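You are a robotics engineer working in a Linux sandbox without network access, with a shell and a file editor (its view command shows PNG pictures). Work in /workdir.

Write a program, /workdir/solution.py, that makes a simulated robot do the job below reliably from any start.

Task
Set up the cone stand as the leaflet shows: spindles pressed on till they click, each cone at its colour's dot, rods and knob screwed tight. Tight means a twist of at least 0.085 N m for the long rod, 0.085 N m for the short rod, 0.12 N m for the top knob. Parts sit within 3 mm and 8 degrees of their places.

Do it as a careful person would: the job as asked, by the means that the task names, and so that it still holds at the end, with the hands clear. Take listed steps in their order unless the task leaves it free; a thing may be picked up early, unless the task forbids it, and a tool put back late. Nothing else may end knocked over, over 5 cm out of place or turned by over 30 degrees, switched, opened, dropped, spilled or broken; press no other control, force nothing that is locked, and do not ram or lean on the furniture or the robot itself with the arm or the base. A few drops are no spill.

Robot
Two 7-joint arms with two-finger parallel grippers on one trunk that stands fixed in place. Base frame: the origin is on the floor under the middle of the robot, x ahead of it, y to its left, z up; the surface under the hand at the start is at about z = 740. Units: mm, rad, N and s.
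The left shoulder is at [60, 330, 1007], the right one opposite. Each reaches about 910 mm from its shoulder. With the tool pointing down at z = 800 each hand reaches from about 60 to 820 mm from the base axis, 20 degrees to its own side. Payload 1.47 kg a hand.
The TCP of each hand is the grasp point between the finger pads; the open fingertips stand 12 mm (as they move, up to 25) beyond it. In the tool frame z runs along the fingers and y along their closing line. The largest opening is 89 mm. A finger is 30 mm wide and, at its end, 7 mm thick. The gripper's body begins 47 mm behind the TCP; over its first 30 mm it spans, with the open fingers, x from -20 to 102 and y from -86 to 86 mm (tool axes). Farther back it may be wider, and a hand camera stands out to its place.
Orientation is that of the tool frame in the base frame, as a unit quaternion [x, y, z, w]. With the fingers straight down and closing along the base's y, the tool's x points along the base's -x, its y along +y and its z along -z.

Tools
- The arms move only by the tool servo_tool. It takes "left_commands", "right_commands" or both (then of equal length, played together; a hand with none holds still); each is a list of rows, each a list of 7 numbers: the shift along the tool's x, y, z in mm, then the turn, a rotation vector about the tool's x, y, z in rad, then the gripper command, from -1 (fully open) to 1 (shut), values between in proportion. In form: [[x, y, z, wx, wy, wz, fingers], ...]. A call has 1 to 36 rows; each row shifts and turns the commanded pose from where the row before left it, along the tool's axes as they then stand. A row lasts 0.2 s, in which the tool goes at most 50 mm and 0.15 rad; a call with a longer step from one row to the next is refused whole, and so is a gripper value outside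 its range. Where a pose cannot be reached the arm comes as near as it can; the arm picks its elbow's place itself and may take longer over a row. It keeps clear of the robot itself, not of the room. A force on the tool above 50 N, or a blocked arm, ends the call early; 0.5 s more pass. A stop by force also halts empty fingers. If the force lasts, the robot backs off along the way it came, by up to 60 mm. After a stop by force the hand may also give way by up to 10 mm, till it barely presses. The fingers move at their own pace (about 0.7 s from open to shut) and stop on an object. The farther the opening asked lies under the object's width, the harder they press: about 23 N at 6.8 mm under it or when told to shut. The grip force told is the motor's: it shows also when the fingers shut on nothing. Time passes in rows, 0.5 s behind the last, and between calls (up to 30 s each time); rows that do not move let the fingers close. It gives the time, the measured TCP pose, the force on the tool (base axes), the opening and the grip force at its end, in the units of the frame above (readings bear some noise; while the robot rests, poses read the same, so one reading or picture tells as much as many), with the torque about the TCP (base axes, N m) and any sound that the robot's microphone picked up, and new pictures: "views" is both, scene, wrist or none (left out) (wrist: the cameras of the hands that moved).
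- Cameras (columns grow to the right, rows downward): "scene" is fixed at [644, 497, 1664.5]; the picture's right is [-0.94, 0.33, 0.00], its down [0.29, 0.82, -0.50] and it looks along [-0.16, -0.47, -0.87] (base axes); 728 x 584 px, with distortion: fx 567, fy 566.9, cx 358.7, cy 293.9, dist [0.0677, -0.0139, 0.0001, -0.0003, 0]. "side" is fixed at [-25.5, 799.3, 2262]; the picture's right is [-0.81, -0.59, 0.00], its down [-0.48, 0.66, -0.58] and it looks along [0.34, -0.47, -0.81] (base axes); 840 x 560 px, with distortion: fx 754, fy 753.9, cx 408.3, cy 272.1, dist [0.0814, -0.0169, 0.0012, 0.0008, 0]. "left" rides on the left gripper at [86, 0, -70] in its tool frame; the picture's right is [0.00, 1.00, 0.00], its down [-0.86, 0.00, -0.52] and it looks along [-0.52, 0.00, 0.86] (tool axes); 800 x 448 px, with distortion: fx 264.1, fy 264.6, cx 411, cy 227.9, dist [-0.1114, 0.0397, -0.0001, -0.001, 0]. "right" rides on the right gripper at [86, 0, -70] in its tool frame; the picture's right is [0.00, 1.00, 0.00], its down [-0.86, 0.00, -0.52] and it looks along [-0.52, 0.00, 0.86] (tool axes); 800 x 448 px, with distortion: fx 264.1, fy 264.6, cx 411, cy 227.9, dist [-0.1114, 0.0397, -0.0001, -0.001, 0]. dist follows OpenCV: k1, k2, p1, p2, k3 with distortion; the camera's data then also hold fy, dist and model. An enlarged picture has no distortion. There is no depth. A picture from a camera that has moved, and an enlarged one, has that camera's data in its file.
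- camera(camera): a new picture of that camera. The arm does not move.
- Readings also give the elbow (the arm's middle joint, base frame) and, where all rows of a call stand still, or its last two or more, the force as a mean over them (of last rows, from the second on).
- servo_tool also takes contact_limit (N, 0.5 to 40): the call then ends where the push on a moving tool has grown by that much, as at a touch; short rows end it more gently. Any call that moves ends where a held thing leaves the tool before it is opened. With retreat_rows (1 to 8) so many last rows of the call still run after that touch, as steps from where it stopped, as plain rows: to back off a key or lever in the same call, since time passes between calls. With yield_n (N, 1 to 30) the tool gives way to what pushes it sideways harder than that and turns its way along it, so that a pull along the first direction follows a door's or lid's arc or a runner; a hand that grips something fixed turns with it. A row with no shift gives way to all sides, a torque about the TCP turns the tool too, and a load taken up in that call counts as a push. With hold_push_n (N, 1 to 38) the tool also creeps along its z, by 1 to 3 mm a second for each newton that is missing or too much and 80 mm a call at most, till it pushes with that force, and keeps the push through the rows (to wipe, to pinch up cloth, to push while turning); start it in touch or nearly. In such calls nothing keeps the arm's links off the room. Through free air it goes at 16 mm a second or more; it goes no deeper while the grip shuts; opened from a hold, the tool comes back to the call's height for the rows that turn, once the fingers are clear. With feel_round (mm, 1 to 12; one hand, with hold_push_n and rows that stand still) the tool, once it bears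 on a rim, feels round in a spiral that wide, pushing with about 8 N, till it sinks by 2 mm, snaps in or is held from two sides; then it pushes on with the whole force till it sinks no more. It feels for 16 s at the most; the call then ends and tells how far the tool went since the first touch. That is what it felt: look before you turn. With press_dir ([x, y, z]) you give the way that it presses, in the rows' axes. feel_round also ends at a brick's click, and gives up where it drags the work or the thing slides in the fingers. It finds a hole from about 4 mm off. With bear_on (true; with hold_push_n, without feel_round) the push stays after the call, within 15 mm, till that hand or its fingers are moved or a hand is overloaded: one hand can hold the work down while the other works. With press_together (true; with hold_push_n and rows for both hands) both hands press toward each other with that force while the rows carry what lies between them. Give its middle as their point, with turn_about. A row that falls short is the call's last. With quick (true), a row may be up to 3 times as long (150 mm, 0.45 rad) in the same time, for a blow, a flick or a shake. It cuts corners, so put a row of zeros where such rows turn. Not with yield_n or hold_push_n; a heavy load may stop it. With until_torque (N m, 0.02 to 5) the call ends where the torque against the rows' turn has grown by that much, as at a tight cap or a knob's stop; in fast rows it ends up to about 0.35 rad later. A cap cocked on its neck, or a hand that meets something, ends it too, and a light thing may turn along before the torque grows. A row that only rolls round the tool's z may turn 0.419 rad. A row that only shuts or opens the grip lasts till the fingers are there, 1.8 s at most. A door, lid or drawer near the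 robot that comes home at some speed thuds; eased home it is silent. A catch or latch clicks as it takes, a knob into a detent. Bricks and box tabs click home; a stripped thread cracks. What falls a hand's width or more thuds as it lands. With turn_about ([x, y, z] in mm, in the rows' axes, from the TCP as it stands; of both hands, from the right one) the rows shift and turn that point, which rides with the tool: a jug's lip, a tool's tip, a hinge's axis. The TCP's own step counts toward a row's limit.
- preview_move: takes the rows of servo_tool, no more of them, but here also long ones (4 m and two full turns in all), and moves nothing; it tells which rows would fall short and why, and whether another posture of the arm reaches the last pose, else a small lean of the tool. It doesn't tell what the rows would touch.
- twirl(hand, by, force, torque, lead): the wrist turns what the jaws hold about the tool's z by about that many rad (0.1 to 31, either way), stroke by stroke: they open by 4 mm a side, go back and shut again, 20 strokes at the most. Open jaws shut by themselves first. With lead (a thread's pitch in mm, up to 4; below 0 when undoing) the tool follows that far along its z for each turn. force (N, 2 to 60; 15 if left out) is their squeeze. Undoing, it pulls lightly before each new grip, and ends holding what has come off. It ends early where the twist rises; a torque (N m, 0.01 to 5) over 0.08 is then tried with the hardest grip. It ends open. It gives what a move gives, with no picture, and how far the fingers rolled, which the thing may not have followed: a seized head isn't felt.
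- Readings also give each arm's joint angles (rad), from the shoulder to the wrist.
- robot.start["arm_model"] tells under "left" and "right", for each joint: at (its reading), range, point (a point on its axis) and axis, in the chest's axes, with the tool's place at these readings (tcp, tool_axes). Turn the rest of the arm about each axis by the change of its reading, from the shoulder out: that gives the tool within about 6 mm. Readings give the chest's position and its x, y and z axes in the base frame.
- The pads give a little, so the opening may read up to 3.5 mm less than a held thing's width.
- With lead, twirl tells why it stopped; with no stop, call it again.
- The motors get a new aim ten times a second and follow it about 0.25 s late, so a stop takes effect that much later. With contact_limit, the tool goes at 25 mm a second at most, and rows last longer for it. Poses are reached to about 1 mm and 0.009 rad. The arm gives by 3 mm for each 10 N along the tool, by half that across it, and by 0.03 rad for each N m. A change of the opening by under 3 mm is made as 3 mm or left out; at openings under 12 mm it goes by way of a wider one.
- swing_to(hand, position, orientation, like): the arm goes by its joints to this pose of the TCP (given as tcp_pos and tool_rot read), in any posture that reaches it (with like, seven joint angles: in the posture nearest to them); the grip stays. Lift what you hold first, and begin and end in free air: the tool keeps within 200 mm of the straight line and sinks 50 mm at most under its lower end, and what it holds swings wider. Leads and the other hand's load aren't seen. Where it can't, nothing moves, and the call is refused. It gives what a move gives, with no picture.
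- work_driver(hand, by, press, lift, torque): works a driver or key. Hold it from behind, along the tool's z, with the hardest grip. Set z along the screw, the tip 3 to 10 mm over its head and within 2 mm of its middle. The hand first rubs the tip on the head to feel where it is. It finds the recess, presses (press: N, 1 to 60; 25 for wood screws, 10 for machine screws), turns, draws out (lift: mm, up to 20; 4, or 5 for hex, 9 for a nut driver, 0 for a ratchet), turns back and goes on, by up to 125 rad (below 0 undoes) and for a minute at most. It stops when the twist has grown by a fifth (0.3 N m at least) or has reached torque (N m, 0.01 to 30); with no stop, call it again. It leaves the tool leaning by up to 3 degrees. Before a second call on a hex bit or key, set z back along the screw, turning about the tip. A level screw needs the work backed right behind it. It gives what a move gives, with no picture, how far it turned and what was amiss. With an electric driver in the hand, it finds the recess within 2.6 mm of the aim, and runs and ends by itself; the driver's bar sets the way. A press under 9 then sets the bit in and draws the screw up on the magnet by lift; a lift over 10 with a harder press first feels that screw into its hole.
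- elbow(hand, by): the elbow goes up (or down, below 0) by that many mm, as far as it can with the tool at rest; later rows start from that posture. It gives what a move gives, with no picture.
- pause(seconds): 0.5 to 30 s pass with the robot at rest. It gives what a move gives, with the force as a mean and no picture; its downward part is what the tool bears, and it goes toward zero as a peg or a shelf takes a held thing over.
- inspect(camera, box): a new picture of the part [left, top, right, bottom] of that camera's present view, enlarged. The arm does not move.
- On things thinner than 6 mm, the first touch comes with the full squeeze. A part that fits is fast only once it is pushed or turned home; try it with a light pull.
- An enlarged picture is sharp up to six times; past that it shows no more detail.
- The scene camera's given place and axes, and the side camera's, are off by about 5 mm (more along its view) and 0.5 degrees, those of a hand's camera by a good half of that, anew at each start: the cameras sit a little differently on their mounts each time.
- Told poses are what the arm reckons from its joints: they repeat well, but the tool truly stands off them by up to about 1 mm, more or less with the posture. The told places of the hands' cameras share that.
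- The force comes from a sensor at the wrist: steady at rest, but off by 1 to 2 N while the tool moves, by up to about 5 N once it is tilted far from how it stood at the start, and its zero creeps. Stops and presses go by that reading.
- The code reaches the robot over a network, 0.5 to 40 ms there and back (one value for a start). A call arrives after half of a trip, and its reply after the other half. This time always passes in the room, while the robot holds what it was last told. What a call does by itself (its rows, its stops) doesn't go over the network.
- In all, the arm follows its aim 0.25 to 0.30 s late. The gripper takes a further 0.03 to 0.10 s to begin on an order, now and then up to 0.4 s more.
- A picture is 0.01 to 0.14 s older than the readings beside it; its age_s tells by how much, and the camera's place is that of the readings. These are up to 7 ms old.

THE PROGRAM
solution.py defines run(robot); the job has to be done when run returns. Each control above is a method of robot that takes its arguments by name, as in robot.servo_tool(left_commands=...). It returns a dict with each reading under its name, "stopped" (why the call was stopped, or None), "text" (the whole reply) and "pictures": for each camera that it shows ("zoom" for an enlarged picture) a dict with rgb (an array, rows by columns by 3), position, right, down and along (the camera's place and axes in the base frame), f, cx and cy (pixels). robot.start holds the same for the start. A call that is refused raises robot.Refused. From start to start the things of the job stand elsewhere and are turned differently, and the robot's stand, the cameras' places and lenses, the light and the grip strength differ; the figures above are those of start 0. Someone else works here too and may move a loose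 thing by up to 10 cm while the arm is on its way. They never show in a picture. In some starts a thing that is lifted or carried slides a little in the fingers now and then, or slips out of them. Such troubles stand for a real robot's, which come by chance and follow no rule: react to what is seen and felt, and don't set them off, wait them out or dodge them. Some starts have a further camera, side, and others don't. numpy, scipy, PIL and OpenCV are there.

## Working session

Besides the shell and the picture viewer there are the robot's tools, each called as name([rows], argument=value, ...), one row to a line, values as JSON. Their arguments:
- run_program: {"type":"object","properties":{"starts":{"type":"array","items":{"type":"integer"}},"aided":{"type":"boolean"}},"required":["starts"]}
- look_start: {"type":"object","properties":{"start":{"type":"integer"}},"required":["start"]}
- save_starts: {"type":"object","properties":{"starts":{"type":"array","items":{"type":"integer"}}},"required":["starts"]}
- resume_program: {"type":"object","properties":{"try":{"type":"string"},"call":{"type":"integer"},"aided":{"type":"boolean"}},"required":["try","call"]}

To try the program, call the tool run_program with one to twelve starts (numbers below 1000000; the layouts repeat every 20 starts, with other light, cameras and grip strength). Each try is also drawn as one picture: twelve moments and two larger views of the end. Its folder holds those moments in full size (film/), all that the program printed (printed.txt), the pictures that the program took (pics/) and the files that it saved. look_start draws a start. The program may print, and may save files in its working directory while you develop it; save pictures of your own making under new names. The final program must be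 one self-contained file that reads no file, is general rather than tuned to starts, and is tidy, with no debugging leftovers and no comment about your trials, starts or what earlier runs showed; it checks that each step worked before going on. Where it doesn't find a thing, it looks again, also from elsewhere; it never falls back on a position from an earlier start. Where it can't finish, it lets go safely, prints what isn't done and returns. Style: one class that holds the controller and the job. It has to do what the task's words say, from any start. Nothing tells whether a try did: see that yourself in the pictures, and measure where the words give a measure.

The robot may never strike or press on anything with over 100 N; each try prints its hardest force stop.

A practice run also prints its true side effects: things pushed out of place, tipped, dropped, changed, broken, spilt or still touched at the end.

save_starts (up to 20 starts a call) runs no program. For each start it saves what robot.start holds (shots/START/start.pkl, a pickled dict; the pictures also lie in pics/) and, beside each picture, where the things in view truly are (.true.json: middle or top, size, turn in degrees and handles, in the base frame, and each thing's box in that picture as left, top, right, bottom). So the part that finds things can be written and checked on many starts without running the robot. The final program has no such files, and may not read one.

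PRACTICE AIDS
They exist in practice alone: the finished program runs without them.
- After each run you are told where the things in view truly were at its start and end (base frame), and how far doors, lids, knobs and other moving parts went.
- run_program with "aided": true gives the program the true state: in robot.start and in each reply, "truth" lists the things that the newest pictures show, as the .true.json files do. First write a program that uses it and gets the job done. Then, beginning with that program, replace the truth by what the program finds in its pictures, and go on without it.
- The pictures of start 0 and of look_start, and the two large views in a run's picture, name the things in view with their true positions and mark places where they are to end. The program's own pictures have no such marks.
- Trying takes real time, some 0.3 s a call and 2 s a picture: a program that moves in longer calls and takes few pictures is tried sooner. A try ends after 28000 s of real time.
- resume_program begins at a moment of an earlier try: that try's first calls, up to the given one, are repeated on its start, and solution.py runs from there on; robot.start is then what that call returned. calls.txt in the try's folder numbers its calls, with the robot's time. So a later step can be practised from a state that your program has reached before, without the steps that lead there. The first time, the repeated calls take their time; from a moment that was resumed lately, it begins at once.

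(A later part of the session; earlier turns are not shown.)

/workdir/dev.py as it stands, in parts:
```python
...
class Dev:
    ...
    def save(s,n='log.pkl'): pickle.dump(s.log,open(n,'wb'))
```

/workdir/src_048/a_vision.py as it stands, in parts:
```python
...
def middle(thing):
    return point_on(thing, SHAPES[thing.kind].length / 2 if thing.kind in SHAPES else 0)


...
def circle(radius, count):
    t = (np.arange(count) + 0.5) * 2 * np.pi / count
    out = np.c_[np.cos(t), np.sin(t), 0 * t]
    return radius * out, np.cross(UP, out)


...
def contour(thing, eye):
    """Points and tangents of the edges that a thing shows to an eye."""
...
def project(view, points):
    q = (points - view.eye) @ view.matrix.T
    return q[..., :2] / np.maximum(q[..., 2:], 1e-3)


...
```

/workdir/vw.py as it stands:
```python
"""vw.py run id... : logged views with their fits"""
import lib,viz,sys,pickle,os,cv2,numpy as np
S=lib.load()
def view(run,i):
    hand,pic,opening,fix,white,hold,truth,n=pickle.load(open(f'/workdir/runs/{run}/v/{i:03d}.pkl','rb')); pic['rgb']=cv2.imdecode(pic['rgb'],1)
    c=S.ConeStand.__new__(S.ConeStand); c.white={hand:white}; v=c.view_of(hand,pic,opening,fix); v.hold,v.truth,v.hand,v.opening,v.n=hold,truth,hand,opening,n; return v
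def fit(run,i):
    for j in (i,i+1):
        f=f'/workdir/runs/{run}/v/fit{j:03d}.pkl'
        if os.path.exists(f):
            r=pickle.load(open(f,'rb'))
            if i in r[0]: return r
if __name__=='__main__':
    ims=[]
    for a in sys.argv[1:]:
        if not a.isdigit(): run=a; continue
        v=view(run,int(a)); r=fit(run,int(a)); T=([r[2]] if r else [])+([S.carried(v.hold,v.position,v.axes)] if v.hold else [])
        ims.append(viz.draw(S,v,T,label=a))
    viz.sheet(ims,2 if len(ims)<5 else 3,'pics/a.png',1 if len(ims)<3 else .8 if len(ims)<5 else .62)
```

View /workdir/pics/a.png

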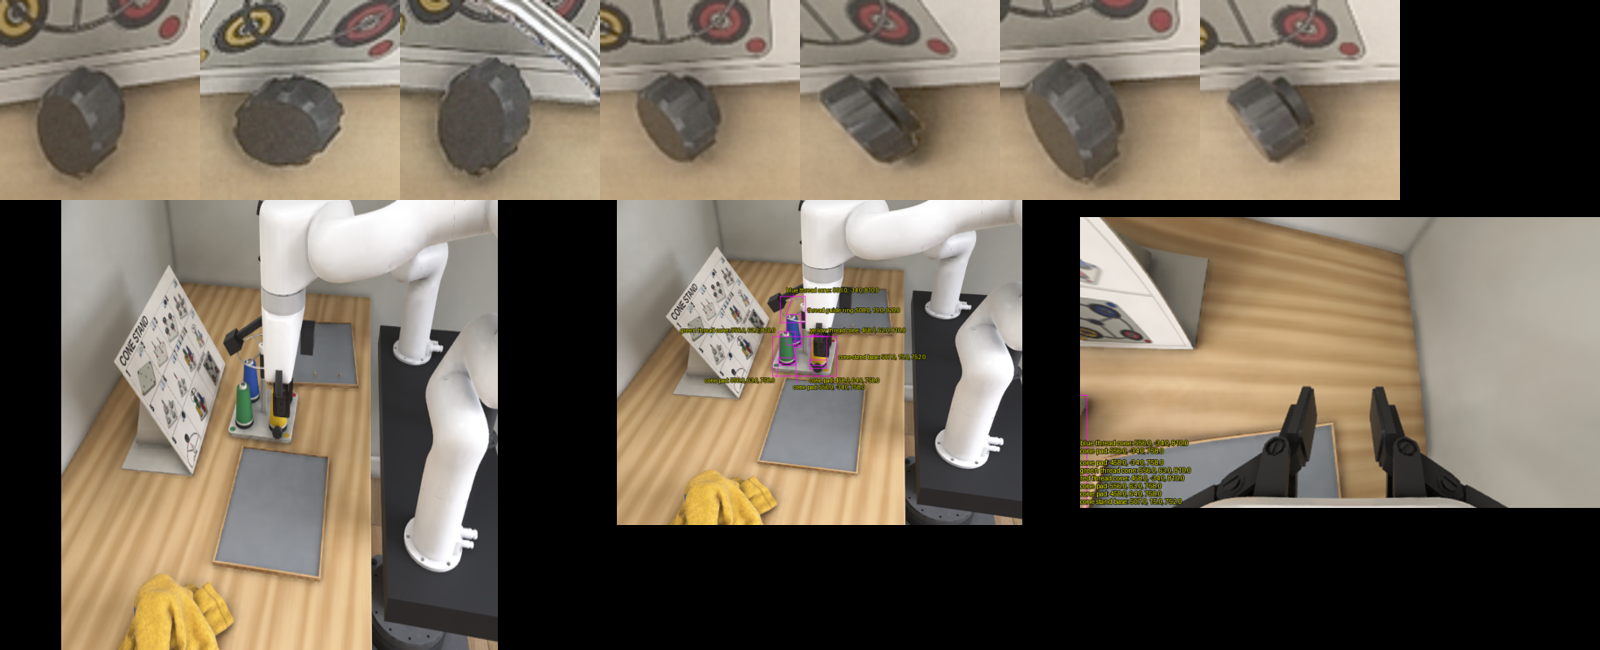

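```bash
cd /workdir && cat > t32.py <<'EOF'
import vw,numpy as np,sys
from PIL import Image
run=sys.argv[1]; ids=[int(a) for a in sys.argv[2:]]
im=Image.new('RGB',(1600,224*((len(ids)+3)//4)))
for i,k in enumerate(ids): im.paste(Image.fromarray(vw.view(run,k).picture['rgb']).resize((400,224)),(i%4*400,i//4*224))
im.save('pics/a.png')
EOF
python3 t32.py 050_start9 125 126 127 128 129 130 131 132 133 134 135 136 137 138 139 140
```

```text
(no output)
```

View /workdir/pics/a.png

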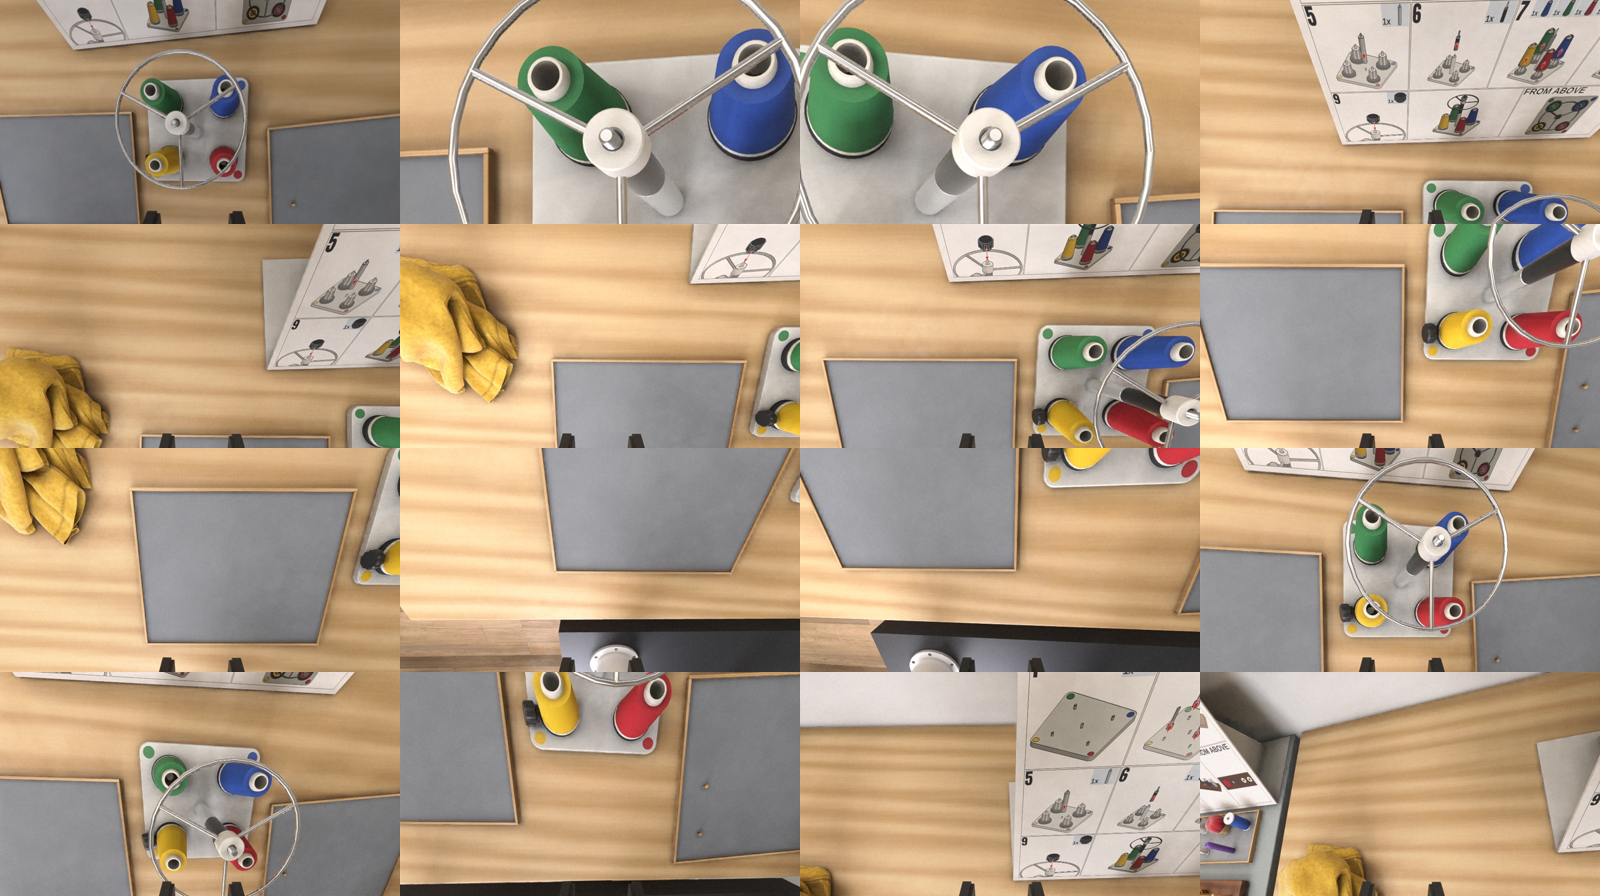

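```bash
cd /workdir && sed -n '/^def floor_at/,$p' src/a_wfind.py
```

```text
def floor_at(world, points):
    """The height of the table, a tray's floor or the plate under some points."""
    table = world.plate.foot[2] - PLATE_THICK
    heights = np.where(within(moved(world.plate, half=PLATE_HALF), points), table + PLATE_THICK, table)
    for tray in world.trays:
        heights = np.where(within(tray, points, RIM_WIDTH / 2), table + TRAY_FLOOR, heights)
    return heights


def height_play(world, thing):
    """How unsure a resting part's height is: not at all where it stands on one floor, more where it bridges two."""
    if np.ptp(floor_at(world, surface(thing))) > 0:
        return max(thing.play, 3.0)
    return max(thing.play, 0.0 if abs(thing.axis[2]) > PLUMB else 0.7)


def wires_of(ring):
    spokes = [np.outer(np.arange(11, 68, 2.0), turn(ring.axis * a) @ ring.spoke) for a in np.arange(3) * THIRD]
    return point_on(ring, RING_WIRE) + np.vstack([circle(RING_RADIUS, 200)[0] @ frame_about(ring.axis).T] + spokes)


def surface(thing):
    """Points all over a part's outside."""
    length = SHAPES[thing.kind].length
    heights = np.linspace(0.01, length - 0.01, int(length / 6) + 2)[:, None, None]
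    points = (circle(1, 20)[0] * radius_at(thing.kind, heights) + UP * heights).reshape(-1, 3)
    points = thing.foot + points @ frame_about(thing.axis).T
    return np.vstack([points, wires_of(thing)[::3] + RING_WIRE * UP]) if thing.kind == "ring" else points


def blot_out(view, points):
    """Marks the pixels that some convex thing covers as showing nothing."""
    cv2.fillConvexPoly(view.blind, cv2.convexHull(np.clip(project(view, points), -3e4, 3e4).astype(np.int32)), 1)


def without_lines(view, points):
    """A view that has no edges along some lines of points, such as rims and wires."""
    heeded = np.ones(view.rgb.shape[:2], np.uint8)
    for pixel, distance in zip(np.clip(project(view, points), -99, 9999), norm(points - view.eye, axis=1)):
        cv2.circle(heeded, tuple(map(int, pixel.round())), int(3.5 * view.f / distance + 1), 0, -1)
    return moved(view, heeded=heeded, key=object(), busy=None)


def floor_cells(world, centre, half):
    """The floor round some point as cells of closely spaced points, without what the leaflet covers."""
    cells = []
    for shift in grid(half, 75):
        points = centre + shift + grid(36, 3)
        points[:, 2] = floor_at(world, points)
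        if -310 < shift[0] < 455 and all(inside(wall, centre + shift) < 25 for wall in world.walls):
            cells.append(points)
    return cells


def admit(found, fit, fixed, most):
    """Some found parts with one more, unless it clashes with a fixed part or with one that fits nearly as well."""
    def clashes(thing):
        return overlap(fit, thing) or overlap(thing, fit)

    if any(map(clashes, fixed)) or sum(thing.kind == fit.kind for thing in found) >= most:
        return found
    if any(clashes(thing) and fit.score <= thing.score + 0.1 for thing in found):
        return found
    return [thing for thing in found if not clashes(thing)] + [fit]


def is_plausible(world, fit):
    """Whether a fit is good enough, clear of the leaflet, and not one that a closer look has disproved."""
    disproved = any(thing.kind == fit.kind and thing.axis @ fit.axis > 0.9 and overlap(fit, thing)
                    for thing in world.mistaken)
    walled = any(inside(wall, middle(fit)) > 0 for wall in world.walls)
    return fit.score > SURE[fit.kind] - 0.15 and not disproved and not walled


def find_parts(views, world, known, wanted, lost):
    """Up to the wanted number of loose parts of each kind, some of which may be known.

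    Rarer poses are tried where some are missing or doubtful, the rarest only for a kind that may have been lost.
    """
    found, cells = [], floor_cells(world, world.plate.foot, 600)
    wanted = {kind: count - sum(thing.kind == kind for thing in known) for kind, count in wanted.items()}
    for rarity, (kind, count) in product(range(3), wanted.items()):
        fits = [thing for thing in found if thing.kind == kind]
        poses = resting_poses(kind, rarity) if rarity < 2 or kind == lost else []
        enough = SURE[kind] + 0.15 * (kind == lost and rarity == 1)
        if not poses or sum(fit.score > enough for fit in fits) >= count:
            continue
        found = [thing for thing in found if thing.kind != kind]
        lines = [rim_of(tray, RIM_WIDTH / 2, 110)[0] for tray in world.trays]
        lines += [wires_of(thing) for thing in found if thing.kind == "ring"]
        plain = [without_lines(view, np.vstack(lines)) for view in views] if kind == "spindle" and lines else views
        guesses = candidates(plain, poses, cells, 3 * count + 6)
        fits += [settle(plain, guess, height_play(world, guess)) for guess in guesses]
        for fit in sorted(fits, key=lambda fit: -fit.score):
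            if is_plausible(world, fit):
                found = admit(found, fit, known + parts_on(world.plate), count)
    return found + known
```

```bash
cd /workdir && sed -n 108,380p src/a_vision.py
```

```text
def build_shape(profile):
    """Samples a profile's circles and flanks once, so that contours are quick to draw."""
    points = np.array(profile, float)
    steps = np.diff(points[:, :2], axis=0)
    normals = unit(np.c_[steps[:, 1], -steps[:, 0]])
    circles, flanks = [], []
    for i in range(1, len(points) - 1):
        r, h, marked = points[i]
        convex = steps[i - 1, 0] * steps[i, 1] - steps[i - 1, 1] * steps[i, 0] > 0
        count = int(np.clip(r * 3.2, 16, 56))
        if convex or marked:
            circles += [(r, h, t, marked, *normals[i - 1], *normals[i])
                        for t in (np.arange(count) + 0.5) * 2 * np.pi / count]
        if steps[i, 1] > 4:
            count = int(np.clip(steps[i, 1] / 2.2, 4, 22))
            flanks += [(*(points[i, :2] + w * steps[i]), side, steps[i, 0] / steps[i, 1])
                       for w in (np.arange(count) + 0.5) / count for side in (1, -1)]
    rising = np.flatnonzero(steps[:, 1] > 0)
    outer = np.concatenate([points[i:i + 2, :2] + [[0, 1e-4], [0, 0]] for i in rising])
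    return Record(circles=np.array(circles).T, flanks=np.array(flanks).T, radii=outer[:, 0], heights=outer[:, 1],
                  length=outer[-1, 1], radius=outer[:, 0].max())


SHAPES = {kind: build_shape(profile) for kind, profile in PROFILES.items()}


def radius_at(kind, height):
    return np.interp(height, SHAPES[kind].heights, SHAPES[kind].radii, left=0, right=0)


def part(kind, foot, axis=UP, **more):
    """A thing and its pose. `spoke` is the direction of one of the ring's spokes; `cover` lists what may hide it;
    `shown` gives the heights between which it is looked at; `play` is how unsure its height is."""
    usual = {"spoke": np.zeros(3), "colour": None, "cover": (), "shown": WHOLE, "play": 0.0, "parts": (), "score": 0.0}
    return Record(kind=kind, foot=np.array(foot, float), axis=np.array(axis, float), **{**usual, **more})


def moved(thing, **changes):
    return Record(**{**vars(thing), **changes})


def carried(thing, position, axes):
    """A thing given in a frame, seen from outside that frame."""
    return moved(thing, foot=position + axes @ thing.foot, axis=axes @ thing.axis, spoke=axes @ thing.spoke)


def point_on(thing, height):
    return thing.foot + np.multiply.outer(height, thing.axis)


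def middle(thing):
    return point_on(thing, SHAPES[thing.kind].length / 2 if thing.kind in SHAPES else 0)


def on_plate(plate, local):
    return plate.foot + np.asarray(local) @ turn(UP * plate.yaw).T


def parts_on(plate):
    return [carried(thing, plate.foot, turn(UP * plate.yaw)) for thing in plate.parts]


def distance_to(thing, points):
    """About how far some points are from a part; 0 inside it."""
    height = (points - thing.foot) @ thing.axis
    nearest = np.clip(height, 0.01, SHAPES[thing.kind].length - 0.01)
    outward = norm(points - point_on(thing, height), axis=-1) - radius_at(thing.kind, nearest)
    return np.hypot(np.maximum(outward, 0), height - nearest)


def unhidden(points, tangents, eye, things):
    """Those points of a contour that none of some parts hides from an eye."""
    for thing in things:
        rays = points[:, None] + unit(eye - points)[:, None] * np.arange(3, 180, 4.0)[:, None]
        shown = distance_to(thing, rays).min(axis=1) > 0.5
        points, tangents = points[shown], tangents[shown]
    return points, tangents


def circle(radius, count):
    t = (np.arange(count) + 0.5) * 2 * np.pi / count
    out = np.c_[np.cos(t), np.sin(t), 0 * t]
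    return radius * out, np.cross(UP, out)


def plate_contour(plate, eye):
    """The plate's dots, those of its top edges that face away from the eye, and the cones on it."""
    rim, along = circle(DOT_RADIUS, 20)
    points, tangents = [rim + c * DOT_OFFSET for c in CORNERS], [along] * 4
    local_eye = turn(UP * plate.yaw).T @ (eye - plate.foot)
    for out in map(heading, np.arange(4) * np.pi / 2):
        if local_eye @ out < PLATE_HALF - 10:
            side = np.cross(UP, out)
            points.append(out * (PLATE_HALF - 0.3) + np.outer(np.linspace(-66, 66, 6), side))
            tangents.append(np.tile(side, (6, 1)))
    cones = [thing for thing in parts_on(plate) if thing.kind == "cone"]
    flat = unhidden(on_plate(plate, np.vstack(points)), np.vstack(tangents) @ turn(UP * plate.yaw).T, eye, cones)
    return tuple(map(np.vstack, zip(flat, *[[column[::4] for column in contour(cone, eye)] for cone in cones])))


def rim_of(tray, margin, count):
    """Points and tangents along the top of a tray's rim, at some distance outward from its inner edge."""
    corners = on_plate(tray, CORNERS * np.r_[tray.half + margin, 0] + UP * (TRAY_RIM - TRAY_FLOOR))
    sides = np.roll(corners, -1, axis=0) - corners
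    points = corners + ((np.arange(count) + 0.5) / count)[:, None, None] * sides
    return points.reshape(-1, 3), np.tile(unit(sides), (count, 1))


def contour(thing, eye):
    """Points and tangents of the edges that a thing shows to an eye."""
    if thing.kind == "tray":
        return tuple(map(np.vstack, zip(rim_of(thing, 0, 13), rim_of(thing, RIM_WIDTH, 4))))
    if thing.kind == "plate":
        return plate_contour(thing, eye)
    if thing.kind == "dot":
        rim, along = circle(DOT_RADIUS, 32)
        return thing.foot + rim, along
    shape = SHAPES[thing.kind]
    high = (eye - thing.foot) @ thing.axis
    toward = eye - thing.foot - high * thing.axis + [1e-6, 2e-6, 3e-6]
    away = norm(toward)
    frame = np.array([toward / away, np.cross(thing.axis, toward / away), thing.axis])
    r, h, t, marked, r1, h1, r2, h2 = shape.circles
    before, after = (nr * (away * np.cos(t) - r) + nh * (high - h) > 0 for nr, nh in ((r1, h1), (r2, h2)))
    shown = (before != after) | (before & (marked > 0))
    r, h, t = r[shown], h[shown], t[shown]
    points, tangents = [np.c_[r * np.cos(t), r * np.sin(t), h]], [np.c_[-np.sin(t), np.cos(t), 0 * t]]
    r, h, side, slope = shape.flanks
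    cos = (r + slope * (high - h)) / away
    sin = side * np.sqrt(np.maximum(1 - cos ** 2, 0))
    points.append(np.c_[r * cos, r * sin, h][abs(cos) < 1])
    tangents.append(np.c_[slope * cos, slope * sin, 1 + 0 * h][abs(cos) < 1])
    if thing.kind == "ring":
        for radius in (RING_RADIUS - RING_WIRE, RING_RADIUS + RING_WIRE):
            rim, along = circle(radius, 24)
            points.append(rim + UP * RING_WIRE)
            tangents.append(along)
        for third in np.arange(3 if thing.spoke.any() else 0) * THIRD:
            out = turn(UP * third) @ frame @ thing.spoke
            for side in np.cross(UP, out) * [[RING_WIRE], [-RING_WIRE]]:
                points.append(np.outer(np.linspace(20, 60, 8), out) + side + UP * RING_WIRE)
                tangents.append(np.tile(out, (8, 1)))
    points, tangents = np.vstack(points), np.vstack(tangents)
    rays = points[:, None] + unit([away, 0, high] - points)[:, None] * np.geomspace(1.5, shape.length + 20, 18)[:, None]
    hidden = (np.hypot(rays[..., 0], rays[..., 1]) < radius_at(thing.kind, rays[..., 2]) - 0.2).any(axis=1)
    hidden |= (points[:, 2] < thing.shown[0]) | (points[:, 2] > thing.shown[1])
    return unhidden(thing.foot + points[~hidden] @ frame, unit(tangents[~hidden]) @ frame, eye, thing.cover)


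# ---------------------------------------------------------------- pictures

RECENT_MAPS = {}


def make_view(picture, fix):
    """An enlarged picture with its camera, the camera's mounting error taken out.

    `blind` marks pixels that show nothing of the table; `heeded` marks those whose edges count.
    """
    u, _, v = svd(np.array([picture["right"], picture["down"], picture["along"]], float))
    axes, rgb = turn(fix[3:]) @ u @ v, np.ascontiguousarray(picture["rgb"])
    lens = np.array([[picture["f"], 0, picture["cx"] - 0.5], [0, picture["f"], picture["cy"] - 0.5], [0, 0, 1]])
    eye = np.array(picture["position"], float) + (u @ v).T @ fix[:3]
    return Record(picture=picture, rgb=rgb, f=picture["f"], matrix=lens @ axes, eye=eye, key=object(), busy=None,
                  blind=np.zeros(rgb.shape[:2], np.uint8), heeded=np.uint8(1),
                  edges=lru_cache(1)(partial(edge_strengths, rgb)))


def project(view, points):
    q = (points - view.eye) @ view.matrix.T
    return q[..., :2] / np.maximum(q[..., 2:], 1e-3)


def in_sight(view, pixels, margin=2):
    rows, columns = view.rgb.shape[:2]
    framed = ((pixels >= margin) & (pixels < [columns - margin, rows - margin])).all(axis=-1)
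    at = np.where(framed[..., None], pixels, 0).astype(int)
    return framed & (view.blind[at[..., 1], at[..., 0]] == 0)


def sample(image, pixels):
    pixels = np.clip(pixels, -9, 9999).astype(np.float32)
    return cv2.remap(image, pixels[..., 0], pixels[..., 1], cv2.INTER_LINEAR, borderMode=cv2.BORDER_REPLICATE)


def colour_at(view, points):
    """The median colour at those of some points that are in sight, or None."""
    pixels = project(view, points)
    pixels = pixels[in_sight(view, pixels)]
    return np.median(sample(view.rgb, pixels[None])[0], axis=0) if len(pixels) >= 0.3 * len(points) else None


def colour_name(rgb):
    if rgb is None or rgb.max() - rgb.min() < 0.2 * rgb.max() + 5:
        return None
    hue = cv2.cvtColor(np.float32([[rgb]]) / 255, cv2.COLOR_RGB2HSV)[0, 0, 0]
    return "red" if hue < 20 or hue > 320 else "yellow" if hue < 75 else "green" if hue < 180 else "blue"


def evened(rgb):
    """Brightness on a scale that gives dark and light parts about equally strong edges."""
    return np.sqrt(rgb.astype(np.float32) + 12) * 22


def edge_strengths(rgb):
    """For eight directions, how clear an edge runs that way at each pixel."""
    image = cv2.GaussianBlur(evened(rgb), (0, 0), 0.9)
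    gx, gy = (cv2.Sobel(image, cv2.CV_32F, *order, scale=1 / 8) for order in ((1, 0), (0, 1)))
    xx, yy, xy = (cv2.GaussianBlur((a * b).mean(axis=2), (0, 0), 0.8) for a, b in ((gx, gx), (gy, gy), (gx, gy)))
    power = np.hypot(xx - yy, 2 * xy) + 1e-6
    strength = np.sqrt(power)
    strength = np.maximum(strength - 0.8 * cv2.blur(np.minimum(strength, 3), (15, 15)), 0)
    clear = strength ** 2 / (strength ** 2 + 2.0 ** 2) * 255
    cos, sin = (xx - yy) / power, 2 * xy / power
    alignments = (cos * np.float32(np.cos(t)) + sin * np.float32(np.sin(t)) for t in np.arange(8) * np.pi / 4)
    return [(clear * np.clip((alignment - 0.6) / 0.3, 0, 1)).astype(np.uint8) for alignment in alignments]


def edge_maps(view, reach):
    """How clear an edge runs each way within some pixels of each pixel. The maps are large, so only a few are kept."""
    reach = int(round(reach))
    maps = RECENT_MAPS.pop((view.key, reach), None)
    if maps is None:
        disc = cv2.getStructuringElement(cv2.MORPH_ELLIPSE, (2 * reach + 1,) * 2)
        edges = [strengths * view.heeded for strengths in view.edges()]
        maps = np.array([cv2.addWeighted(cv2.dilate(m, disc), 0.8, m, 0.2, 0) for m in edges])
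        maps[:, [0, -1]] = maps[:, :, [0, -1]] = 60
        np.copyto(maps, 60, where=view.blind > 0)
    RECENT_MAPS[view.key, reach] = maps
    if len(RECENT_MAPS) > 24:
        del RECENT_MAPS[next(iter(RECENT_MAPS))]
    return maps


def image_normals(view, points, tangents):
    pixels = project(view, points)
    along = unit(project(view, points + 0.1 * tangents) - pixels + 1e-9)
    return pixels, along[:, ::-1] * [1, -1]


def match(view, thing, shifts, tolerance, most=70):
    """How well a thing's contour lies on the picture's edges (0 to 1), for each of many shifts."""
    points, tangents = contour(thing, view.eye)
    if len(points) < 8:
        return np.zeros(len(shifts))
    some = np.linspace(0, len(points) - 1, min(most, len(points))).astype(int)
    _, normals = image_normals(view, points[some], tangents[some])
    maps = edge_maps(view, tolerance * view.f / (50 * round(norm(thing.foot - view.eye) / 50 + 0.5)))
    way = np.round(np.arctan2(normals[:, 1], normals[:, 0]) * 8 / np.pi).astype(np.int32) % 8
    a = ((points[some] - view.eye) @ view.matrix.T).astype(np.float32)
    b = (shifts @ view.matrix.T).astype(np.float32)
    depth = np.maximum(a[:, 2] + b[:, 2:], 1)
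    columns = np.clip((a[:, 0] + b[:, :1]) / depth + 0.5, 0, maps.shape[2] - 1).astype(np.int32)
    rows = np.clip((a[:, 1] + b[:, 1:2]) / depth + 0.5, 0, maps.shape[1] - 1).astype(np.int32)
    return maps.ravel().take((way * maps.shape[1] + rows) * maps.shape[2] + columns).mean(axis=1) / 255


def grid(half, step, first=(1, 0, 0), second=(0, 1, 0)):
    """Points on a square about the origin, spanned by two directions."""
    ticks = np.arange(-round(half / step), round(half / step) + 1.0) * step
    return (ticks[:, None, None] * np.array(first) + ticks[None, :, None] * np.array(second)).reshape(-1, 3)


def edge_offsets(view, thing, reach):
    """Contour points in sight, their plane normals, and how far (mm) the nearest clear edge is from each."""
    points, tangents = contour(thing, view.eye)
    pixels, normals = image_normals(view, points, tangents)
    seen = in_sight(view, pixels, 3)
    total = len(points)
    points, tangents, pixels, normals = points[seen], tangents[seen], pixels[seen], normals[seen]
    if len(points) < 6:
```

```bash
cd /workdir && sed -n 380,640p src/a_vision.py; sed -n '1,/^def floor_at/p' src/a_wfind.py | grep -n -E "^def " 
```

```text
    if len(points) < 6:
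        return points[:0], points[:0], np.zeros(0), np.zeros(0), total
    planes = unit(np.cross(tangents, points - view.eye))
    scale = ((project(view, points + 0.1 * planes) - pixels) * normals).sum(axis=1) * 10
    span = max(2.0, reach * np.median(abs(scale)))
    steps = np.arange(-span - 4, span + 4.1, 0.5)
    line = pixels[:, None] + normals[:, None] * steps[:, None]
    profile = sum(evened(sample(view.rgb, line + k * normals[:, None, ::-1] * [1, -1])) for k in (-1.5, 0, 1.5)) / 3
    slope = np.sqrt(((gaussian_filter1d(profile, 1.6, axis=1, order=1) * 2) ** 2).mean(axis=2))
    peak = (slope >= np.roll(slope, 1, 1)) & (slope > np.roll(slope, -1, 1)) & (abs(steps) <= span)
    clear = slope ** 2 / (slope ** 2 + 3.0 ** 2) * peak
    i, j = np.arange(len(points)), (clear * np.exp(-(steps / span) ** 2)).argmax(axis=1)
    a, b, c = slope[i, j - 1], slope[i, j], slope[i, j + 1]
    offsets = steps[j] + 0.25 * np.clip((a - c) / np.minimum(a - 2 * b + c, -1e-6), -1, 1)
    return points, planes, offsets / scale, clear[i, j], total


def refine(views, thing, slack=(9, 9, 9), lean=0.3, reaches=(1.6, 1.1, 0.8, 0.6, 0.5)):
    """Fits a thing to the edges in some views, within about `slack` (mm) and `lean` (rad) of its given pose."""
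    stiff = np.diag(0.5 / np.r_[slack, lean, lean, 1.0 if thing.kind == "plate" else lean] ** 2)
    change = np.zeros(6)
    for reach in reaches:
        centre = middle(thing)
        points, planes, offsets, clear = (np.concatenate(column) for column in
                                          zip(*[edge_offsets(view, thing, reach)[:4] for view in views]))
        rows = np.c_[planes, np.cross(points - centre, planes)]
        step = np.zeros(6)
        for _ in range(4):
            weights = clear / (1 + ((offsets - rows @ step) / (reach * 0.4)) ** 2)
            step = solve(rows.T * weights @ rows + stiff, rows.T * weights @ offsets - stiff @ change)
        change += step
        if thing.kind == "plate":
            thing = moved(thing, foot=thing.foot + step[:3], yaw=thing.yaw + step[5])
        else:
            spin = turn(step[3:])
            thing = moved(thing, foot=centre + step[:3] + spin @ (thing.foot - centre), axis=spin @ thing.axis)
    return moved(thing, score=min(support(view, thing) for view in views))


def support(view, thing):
    """The share of a thing's contour that lies on clear edges."""
    allowed = 0.45 + 0.5 * norm(thing.foot - view.eye) / view.f
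    _, _, offsets, clear, total = edge_offsets(view, thing, 1.3 * allowed)
    return float((np.minimum(clear / 0.4, 1) * (abs(offsets) < allowed)).sum() / max(len(clear), 0.6 * total, 1))


def best_fit(views, guesses, shifts, tolerance):
    """The best of some guessed poses, each tried at many shifts."""
    fits = []
    for guess in guesses:
        scores = np.mean([match(view, guess, shifts, tolerance) for view in views], axis=0)
        fits.append(moved(guess, foot=guess.foot + shifts[scores.argmax()], score=scores.max()))
    return max(fits, key=lambda fit: fit.score)


def search_plate(view, plate, half, yaws):
    """The plate within some distance and turn of where it was thought to be, at the range where it seems to be."""
    plate = best_fit([view], [moved(plate, yaw=plate.yaw + yaw) for yaw in yaws], grid(half, 4), 2.8)
    shifts = np.vstack([grid(5, 1) + (plate.foot - view.eye) * share for share in np.linspace(-0.06, 0.06, 13)])
    return best_fit([view], [moved(plate, yaw=plate.yaw + yaw) for yaw in np.arange(-3, 3.1, 0.75) * DEG], shifts, 0.7)


def seen_dots(view, plate):
    """The plate's dots that show clearly, by the number of their corner."""
    places = on_plate(plate, CORNERS * DOT_OFFSET)
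    dots = [best_fit([view], [part("dot", place)], grid(4, 0.8), 0.8) for place in places]
    dots = [refine([view], dot, slack=(3, 3, 0.02), lean=0.001) for dot in dots]
    return {i: dot for i, dot in enumerate(dots) if dot.score > 0.75}


def mounting_error(views, plate):
    """From several views of the plate's dots: the camera's mounting error, the plate's pose and the misfit."""
    sightings = []
    for view in views:
        dots = seen_dots(view, search_plate(view, plate, 28, np.array([-3, 0, 3]) * DEG))
        if len(dots) >= 2:
            sightings.append((view, list(dots), project(view, np.array([dot.foot for dot in dots.values()]))))

    def misfit(x):
        places = on_plate(moved(plate, foot=x[6:9], yaw=x[9] / 100), CORNERS * DOT_OFFSET)
        rows = [(project(make_view(view.picture, x[:6] / [1, 1, 1, 100, 100, 100]), places[corners]) - pixels).ravel()
                * norm(view.eye - plate.foot) / view.f for view, corners, pixels in sightings]
        return np.concatenate(rows + [x[:6] * [0.1, 0.1, 0.1, 0.4, 0.4, 0.4], [(x[8] - plate.foot[2]) * 0.1]])

    fit = least_squares(misfit, np.r_[np.zeros(6), plate.foot, plate.yaw * 100], loss="soft_l1", f_scale=0.4)
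    error = np.sqrt(np.mean(fit.fun[:-7] ** 2)) if len(sightings) >= 4 else np.inf
    return fit.x[:6] / [1, 1, 1, 100, 100, 100], moved(plate, foot=fit.x[6:9], yaw=fit.x[9] / 100), error
5:def sees(view, thing):
9:def shade(view, rgb):
14:def top_view(views, centre, step):
27:def regions(mask, points, smallest):
35:def within(box, points, margin=0.0):
40:def inside(outline, point):
45:def find_trays_and_leaflet(views, plate):
67:def easel_points(outline, table):
81:def resting_poses(kind, rarity):
105:def skin(thing, eye):
116:def looks_right(view, thing):
129:def rating(views, thing, tolerance=0.7):
137:def busy(view, points):
145:def candidates(views, poses, cells, most):
173:def tilted(thing, tilts):
179:def stacked(shifts, heights):
183:def settle(views, thing, play, hinge=None):
211:def has_slid(view, hold):
223:def overlap(a, b):
228:def floor_at(world, points):
```

```bash
cd /workdir && sed -n '5,13p;81,227p' src/a_wfind.py; cat shapefit.py | head -40
```

```text
def sees(view, thing):
    return bool(in_sight(view, project(view, point_on(thing, np.array([0, SHAPES[thing.kind].length])))).all())


def shade(view, rgb):
    """Colours as shares of the plate's white."""
    return rgb / view.white


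def resting_poses(kind, rarity):
    """The ways that a part can rest, each with its middle over the origin.

    Rarity 0 is as it was laid out, 1 as it falls on a level top, 2 as it falls onto other things.
    """
    lying, length = LYING_SLOPES.get(kind, ()), SHAPES[kind].length
    if rarity == 0:
        ways = [(90, 0)] + [(slope, 0) for slope in lying if kind == "spindle"]
    elif rarity == 1:
        ways = [(slope, 0) for slope in lying if kind != "spindle"] + [(-90, 0)] * (kind in ("holder", "knob"))
    else:
        ways = [(slope + more, lift) for slope in lying[:1] for more, lift in ((-16, 0), (16, 0), (0, 9))]
        ways += [(90, 9), (78, 0), (62, 0)] if length < 40 else [(79, 0), (68, 0)] if kind == "cone" else []
        ways += [(-90, 9), (-70, 0)] if kind in ("holder", "knob") else []
    poses = []
    for slope, lift in ways:
        spacing = 360 if abs(slope) == 90 else (10 if length > 40 else 20) * (2 if abs(slope) > 60 else 1)
        for yaw in np.arange(0, 360, spacing) * DEG:
            axis = heading(yaw) * np.cos(slope * DEG) + UP * np.sin(slope * DEG)
            pose = part(kind, -axis * length / 2, axis, play=6.0 * (rarity == 2))
            poses.append(moved(pose, foot=pose.foot + UP * (lift - surface(pose)[:, 2].min())))
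    return poses


def skin(thing, eye):
    """Points on the side of a part that faces an eye."""
    if thing.kind == "pad":
        return thing.foot + thing.axis * 9 + circle(18, 16)[0] @ frame_about(thing.axis).T
    heights = np.linspace(0.15, 0.75, 12) * SHAPES[thing.kind].length
    toward = eye - thing.foot
    toward = unit(toward - (toward @ thing.axis) * thing.axis + 1e-6)
    return np.vstack([point_on(thing, heights) + np.outer(radius_at(thing.kind, heights), turn(thing.axis * a) @ toward)
                      for a in (-0.5, 0, 0.5)])


def looks_right(view, thing):
    """Whether the colour inside a part's contour suits its kind. The long rod mirrors what it stands on."""
    rgb = colour_at(view, skin(thing, view.eye))
    if rgb is None:
        return False
    colour = shade(view, rgb)
    tint = np.ptp(colour) / (colour.max() + 0.1)
    if thing.kind == "cone":
        return tint > 0.25
    low, high = LIGHTNESS.get(thing.kind, (0, 2))
    return tint < (0.48 if thing.kind == "long rod" else 0.33) and low < colour.mean() < high


def rating(views, thing, tolerance=0.7):
    """How well a part fits the views that show it: by its edges, marked down where its colour is wrong."""
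    scores = [match(view, thing, np.zeros((1, 3)), tolerance + norm(thing.foot - view.eye) / view.f / 2, 200)[0]
              * (1 if looks_right(view, thing) else 0.6) for view in views if sees(view, thing)]
    scores = np.sort(scores)[len(scores) // 4:]
    return float(np.mean(scores)) * (1 if len(scores) > 1 or len(views) == 1 else 0.7) if len(scores) else 0.0


def busy(view, points):
    """How much edge there is near some points' places in a picture; 1 out of sight."""
    if view.busy is None:
        view.busy = cv2.blur(edge_maps(view, 2).max(axis=0), (21, 21))
    pixels = project(view, points)
    return np.where(in_sight(view, pixels, 8), sample(view.busy, pixels[None])[0] / 255, 1.0)


def candidates(views, poses, cells, most):
    """The best places for a part in some poses, among cells of floor points. A partly hidden cell gets more views."""
    fits = []
    for points in cells:
        centre = points.mean(axis=0)
        shares = [(in_sight(view, project(view, points[::7] + middle(poses[0]))).mean(), view)
                  for view in sorted(views, key=lambda view: norm(view.eye - centre))]
        shares = [(share, view) for share, view in shares if share > 0.35]
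        near = [view for _, view in shares[:3 if all(share > 0.9 for share, _ in shares[:3]) else 5]]
        if len(near) < min(2, len(views)):
            continue
        if poses[0].kind == "spindle":
            points = points[np.min([busy(view, points + middle(poses[0])) for view in near[:3]], axis=0) > 0.15]
        for pose in poses if len(points) else ():
            guess = moved(pose, foot=pose.foot + centre)
            scores = np.sort([match(view, guess, points - centre, 2.2, 48) for view in near], axis=0)[-3:].mean(axis=0)
            for _ in range(2):
                best = scores.argmax()
                fits.append(moved(pose, foot=pose.foot + points[best], score=scores[best]))
                scores = scores * (norm(points - points[best], axis=1) > 15)
    chosen = []
    for fit in sorted(fits, key=lambda fit: -fit.score):
        if len(chosen) < most and all(norm(middle(fit) - middle(other)) > 10 or fit.axis @ other.axis < 0.5
                                      for other in chosen):
            chosen.append(fit)
    return chosen


def tilted(thing, tilts):
    """A part tilted about its middle by each of some turns."""
    centre = middle(thing)
    return [carried(moved(thing, foot=thing.foot - centre), centre, turn(tilt)) for tilt in tilts]


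def stacked(shifts, heights):
    return np.vstack([shifts + UP * height for height in heights])


def settle(views, thing, play, hinge=None):
    """A part's pose fitted closely to some views, with its rating.

    `play` is how unsure its height is; `hinge`, if given, is the only axis that it can have tilted about.
    """
    near = [view for view in views if sees(view, thing)]
    if not near:
        return moved(thing, score=0.0)
    if play > 3:
        tilts = grid(24, 6) @ frame_about(thing.axis).T if hinge is None else np.outer(np.arange(-60, 61, 5), hinge)
        shifts = stacked(grid(play, play / 5), np.linspace(-play, play, 9))
        thing, play = best_fit(near, tilted(thing, tilts * DEG), shifts, 1.4), 2.0
    if play == 0:
        thing = refine(near, best_fit(near, [thing], grid(4, 0.7), 0.8), slack=(3, 3, 0.2), lean=0.001)
    else:
        tilts = grid(8, 4) @ frame_about(thing.axis).T if hinge is None else np.outer(np.arange(-12, 13, 1.5), hinge)
        thing = best_fit(near, tilted(thing, tilts * DEG), stacked(grid(4, 1), (-play, 0, play)), 0.9)
        thing = refine(near, thing, slack=(3, 3, play), lean=0.1 if hinge is None else 0.004)
    score = rating(views, thing)
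    if thing.kind == "cone":
        colours = [shade(view, rgb) for view in near if (rgb := colour_at(view, skin(thing, view.eye))) is not None]
        thing = moved(thing, colour=colour_name(200 * np.median(colours, axis=0)) if colours else None)
    if thing.kind == "ring":
        spokes = [moved(thing, spoke=frame_about(thing.axis) @ heading(a * DEG)) for a in np.arange(0, 120, 0.75)]
        thing = max(spokes, key=lambda ring: sum(match(view, ring, np.zeros((1, 3)), 0.6, 400)[0] for view in near[:3]))
    return moved(thing, score=score)


def has_slid(view, hold):
    """Whether a held part's foot shows well away from where it was in the fingers, or the part doesn't show there."""
    thing, sideways = carried(hold, view.position, view.axes), view.axes[:, 1]
    across = unit(np.cross(sideways, thing.foot - view.eye))
    shifts = grid(12, 0.25, across, sideways)
    shifts = shifts[abs(shifts @ sideways) < 1.1]
    near = abs(shifts @ across) <= (4 if hold.kind == "cone" else 2.5)
    foot = match(view, moved(thing, shown=(-1, 19)), shifts, 0.45, 150)
    whole = match(view, thing, shifts[near], 0.45, 150)
    return foot[~near].max() > max(foot[near].max(), 0.45) or (foot[near].max() < 0.4 and whole.max() < 0.42)


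def overlap(a, b):
    heights = np.linspace(0.1, 0.9, 7) * SHAPES[a.kind].length
    return bool((distance_to(b, point_on(a, heights)) < 0.7 * radius_at(a.kind, heights)).any())


from cal import *
from PIL import Image
from scipy.ndimage import gaussian_filter1d
X,D=pickle.load(open('cal1.pkl','rb'))
L5=pickle.load(open('runs/005_start1/log.pkl','rb')); L3=pickle.load(open('runs/003_start1/log.pkl','rb'))
def frame(a):
    u=np.cross(a,[0.3,1,0.1]);u/=np.linalg.norm(u);return u,np.cross(a,u)
def contour(prof,circles,p,a,C,n=48):
    prof=np.array(prof,float);u,v=frame(a);P=[];T=[];ID=[]
    t=np.arange(n)*2*np.pi/n; rad=np.outer(np.cos(t),u)+np.outer(np.sin(t),v); tan=np.cross(a,rad)
    for k,(r,h) in enumerate(circles): P.append(p+h*a+r*rad);T.append(tan);ID+=[k]*n
    c=C-p; ch=c@a; cr=c-ch*a; rho=np.linalg.norm(cr); e1=cr/rho; e2=np.cross(a,e1)
    for k,((r0,h0),(r1,h1)) in enumerate(zip(prof[:-1],prof[1:])):
        h1=max(h1,h0+1e-3)
        cs=np.clip((r0+(r1-r0)/(h1-h0)*(ch-h0))/rho,-1,1)
        for s in(1,-1):
            e=cs*e1+s*np.sqrt(1-cs*cs)*e2; A=p+h0*a+r0*e;B=p+h1*a+r1*e
            w=np.linspace(.08,.92,12)[:,None];P.append(A+w*(B-A));T.append(np.tile((B-A)/np.linalg.norm(B-A),(12,1)));ID+=[100+k if h1-h0>4.5 else -1]*12
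    P=np.vstack(P);T=np.vstack(T)
    d=C-P;d/=np.linalg.norm(d,axis=1)[:,None]
    Q=P[:,None]+d[:,None]*np.r_[.5,1,np.arange(2,100,1.5)][None,:,None]-p; h=Q@a; r=np.sqrt(np.maximum((Q*Q).sum(-1)-h*h,0))
    vis=~((r<np.interp(h,prof[:,1],prof[:,0])-.15)&(h>prof[0,1]+.1)&(h<prof[-1,1]-.1)).any(1)
    return P,T,vis&(np.array(ID)>=0),np.array(ID)
def measure(pic,x,P,T,rng):
    uv=proj(pic,P,x);t=proj(pic,P+T*.1,x)-uv;t/=np.linalg.norm(t,axis=1)[:,None];n=t[:,::-1]*[1,-1]
    sc=pic['f']/np.linalg.norm(P.mean(0)-pic['position']); R=max(3,int(rng*sc))
    s=np.arange(-R-2,R+2.1,.5); img=pic['rgb'].astype(np.float32)
    pr=0
    for k in(-2,-1,0,1,2):
        g=(uv[:,None]+n[:,None]*s[None,:,None]+k*t[:,None]).astype(np.float32); pr=pr+cv2.remap(img,g[...,0],g[...,1],cv2.INTER_LINEAR,borderMode=cv2.BORDER_REPLICATE)/5
    G=np.linalg.norm(gaussian_filter1d(pr,1.5,axis=1,order=1),axis=-1)*2; G[:,:3]=0;G[:,-3:]=0
    i=(G*np.exp(-.5*(s/R)**2)).argmax(1);j=np.arange(len(i));a,b,c=G[j,i-1],G[j,i],G[j,np.minimum(i+1,len(s)-1)]
    off=s[i]+.25*np.clip((a-c)/(a-2*b+c-1e-9),-1,1)
    H,W=img.shape[:2];ok=(b>2)&(uv[:,0]>3)&(uv[:,0]<W-3)&(uv[:,1]>3)&(uv[:,1]<H-3)
    return uv+n*off[:,None],n,ok,sc
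def fit(name,model,x0,views,shifts=True):
    x=np.r_[x0,np.zeros(2*len(views))];k=len(x0)
    def pj(i,P,x):
        pic,c=views[i]; return proj(pic,P,c)+x[k+2*i:k+2*i+2]*pic['f']/np.linalg.norm(P.mean(0)-pic['position'])
    for rng in(4,3,2,1.5,1,.7,.5,.5):
```

```bash
cd /workdir && cat > t33.py <<'EOF'
import vw,numpy as np,sys,cv2
from PIL import Image
S=vw.S
def crop(v,p,half,size=400,T=()):
    q=S.project(v,p[None])[0]; h=half*v.f/np.linalg.norm(p-v.eye); k=size/2/h
    M=np.array([[k,0,size/2-k*q[0]],[0,k,size/2-k*q[1]]]); a=cv2.warpAffine(v.rgb,M,(size,size),flags=cv2.INTER_CUBIC); a=(255*(a/255.)**0.55).astype('uint8')
    for t in T:
        for u in S.project(v,S.contour(t,v.eye)[0]): cv2.circle(a,tuple(int(x) for x in (M@np.r_[u,1]).round()),1,(255,0,0),-1)
    return Image.fromarray(a)
if __name__=='__main__':
    im=Image.new('RGB',(1600,800))
    for i,(r,k) in enumerate([('050_start6',216),('050_start6',400),('050_start12',216)]):
        v=vw.view(r,k); t=vw.fit(r,k)[2]; im.paste(crop(v,S.middle(t),20,T=[t]),(i*400,0))
    p=np.array([456,100,768.])
    for i,k in enumerate([130,132,133,136,138]):
        im.paste(crop(vw.view('050_start9',k),p,36),((i+3)%4*400,(i+3)//4*400))
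    im.save('pics/a.png')
EOF
python3 t33.py
```

```text
(no output)
```

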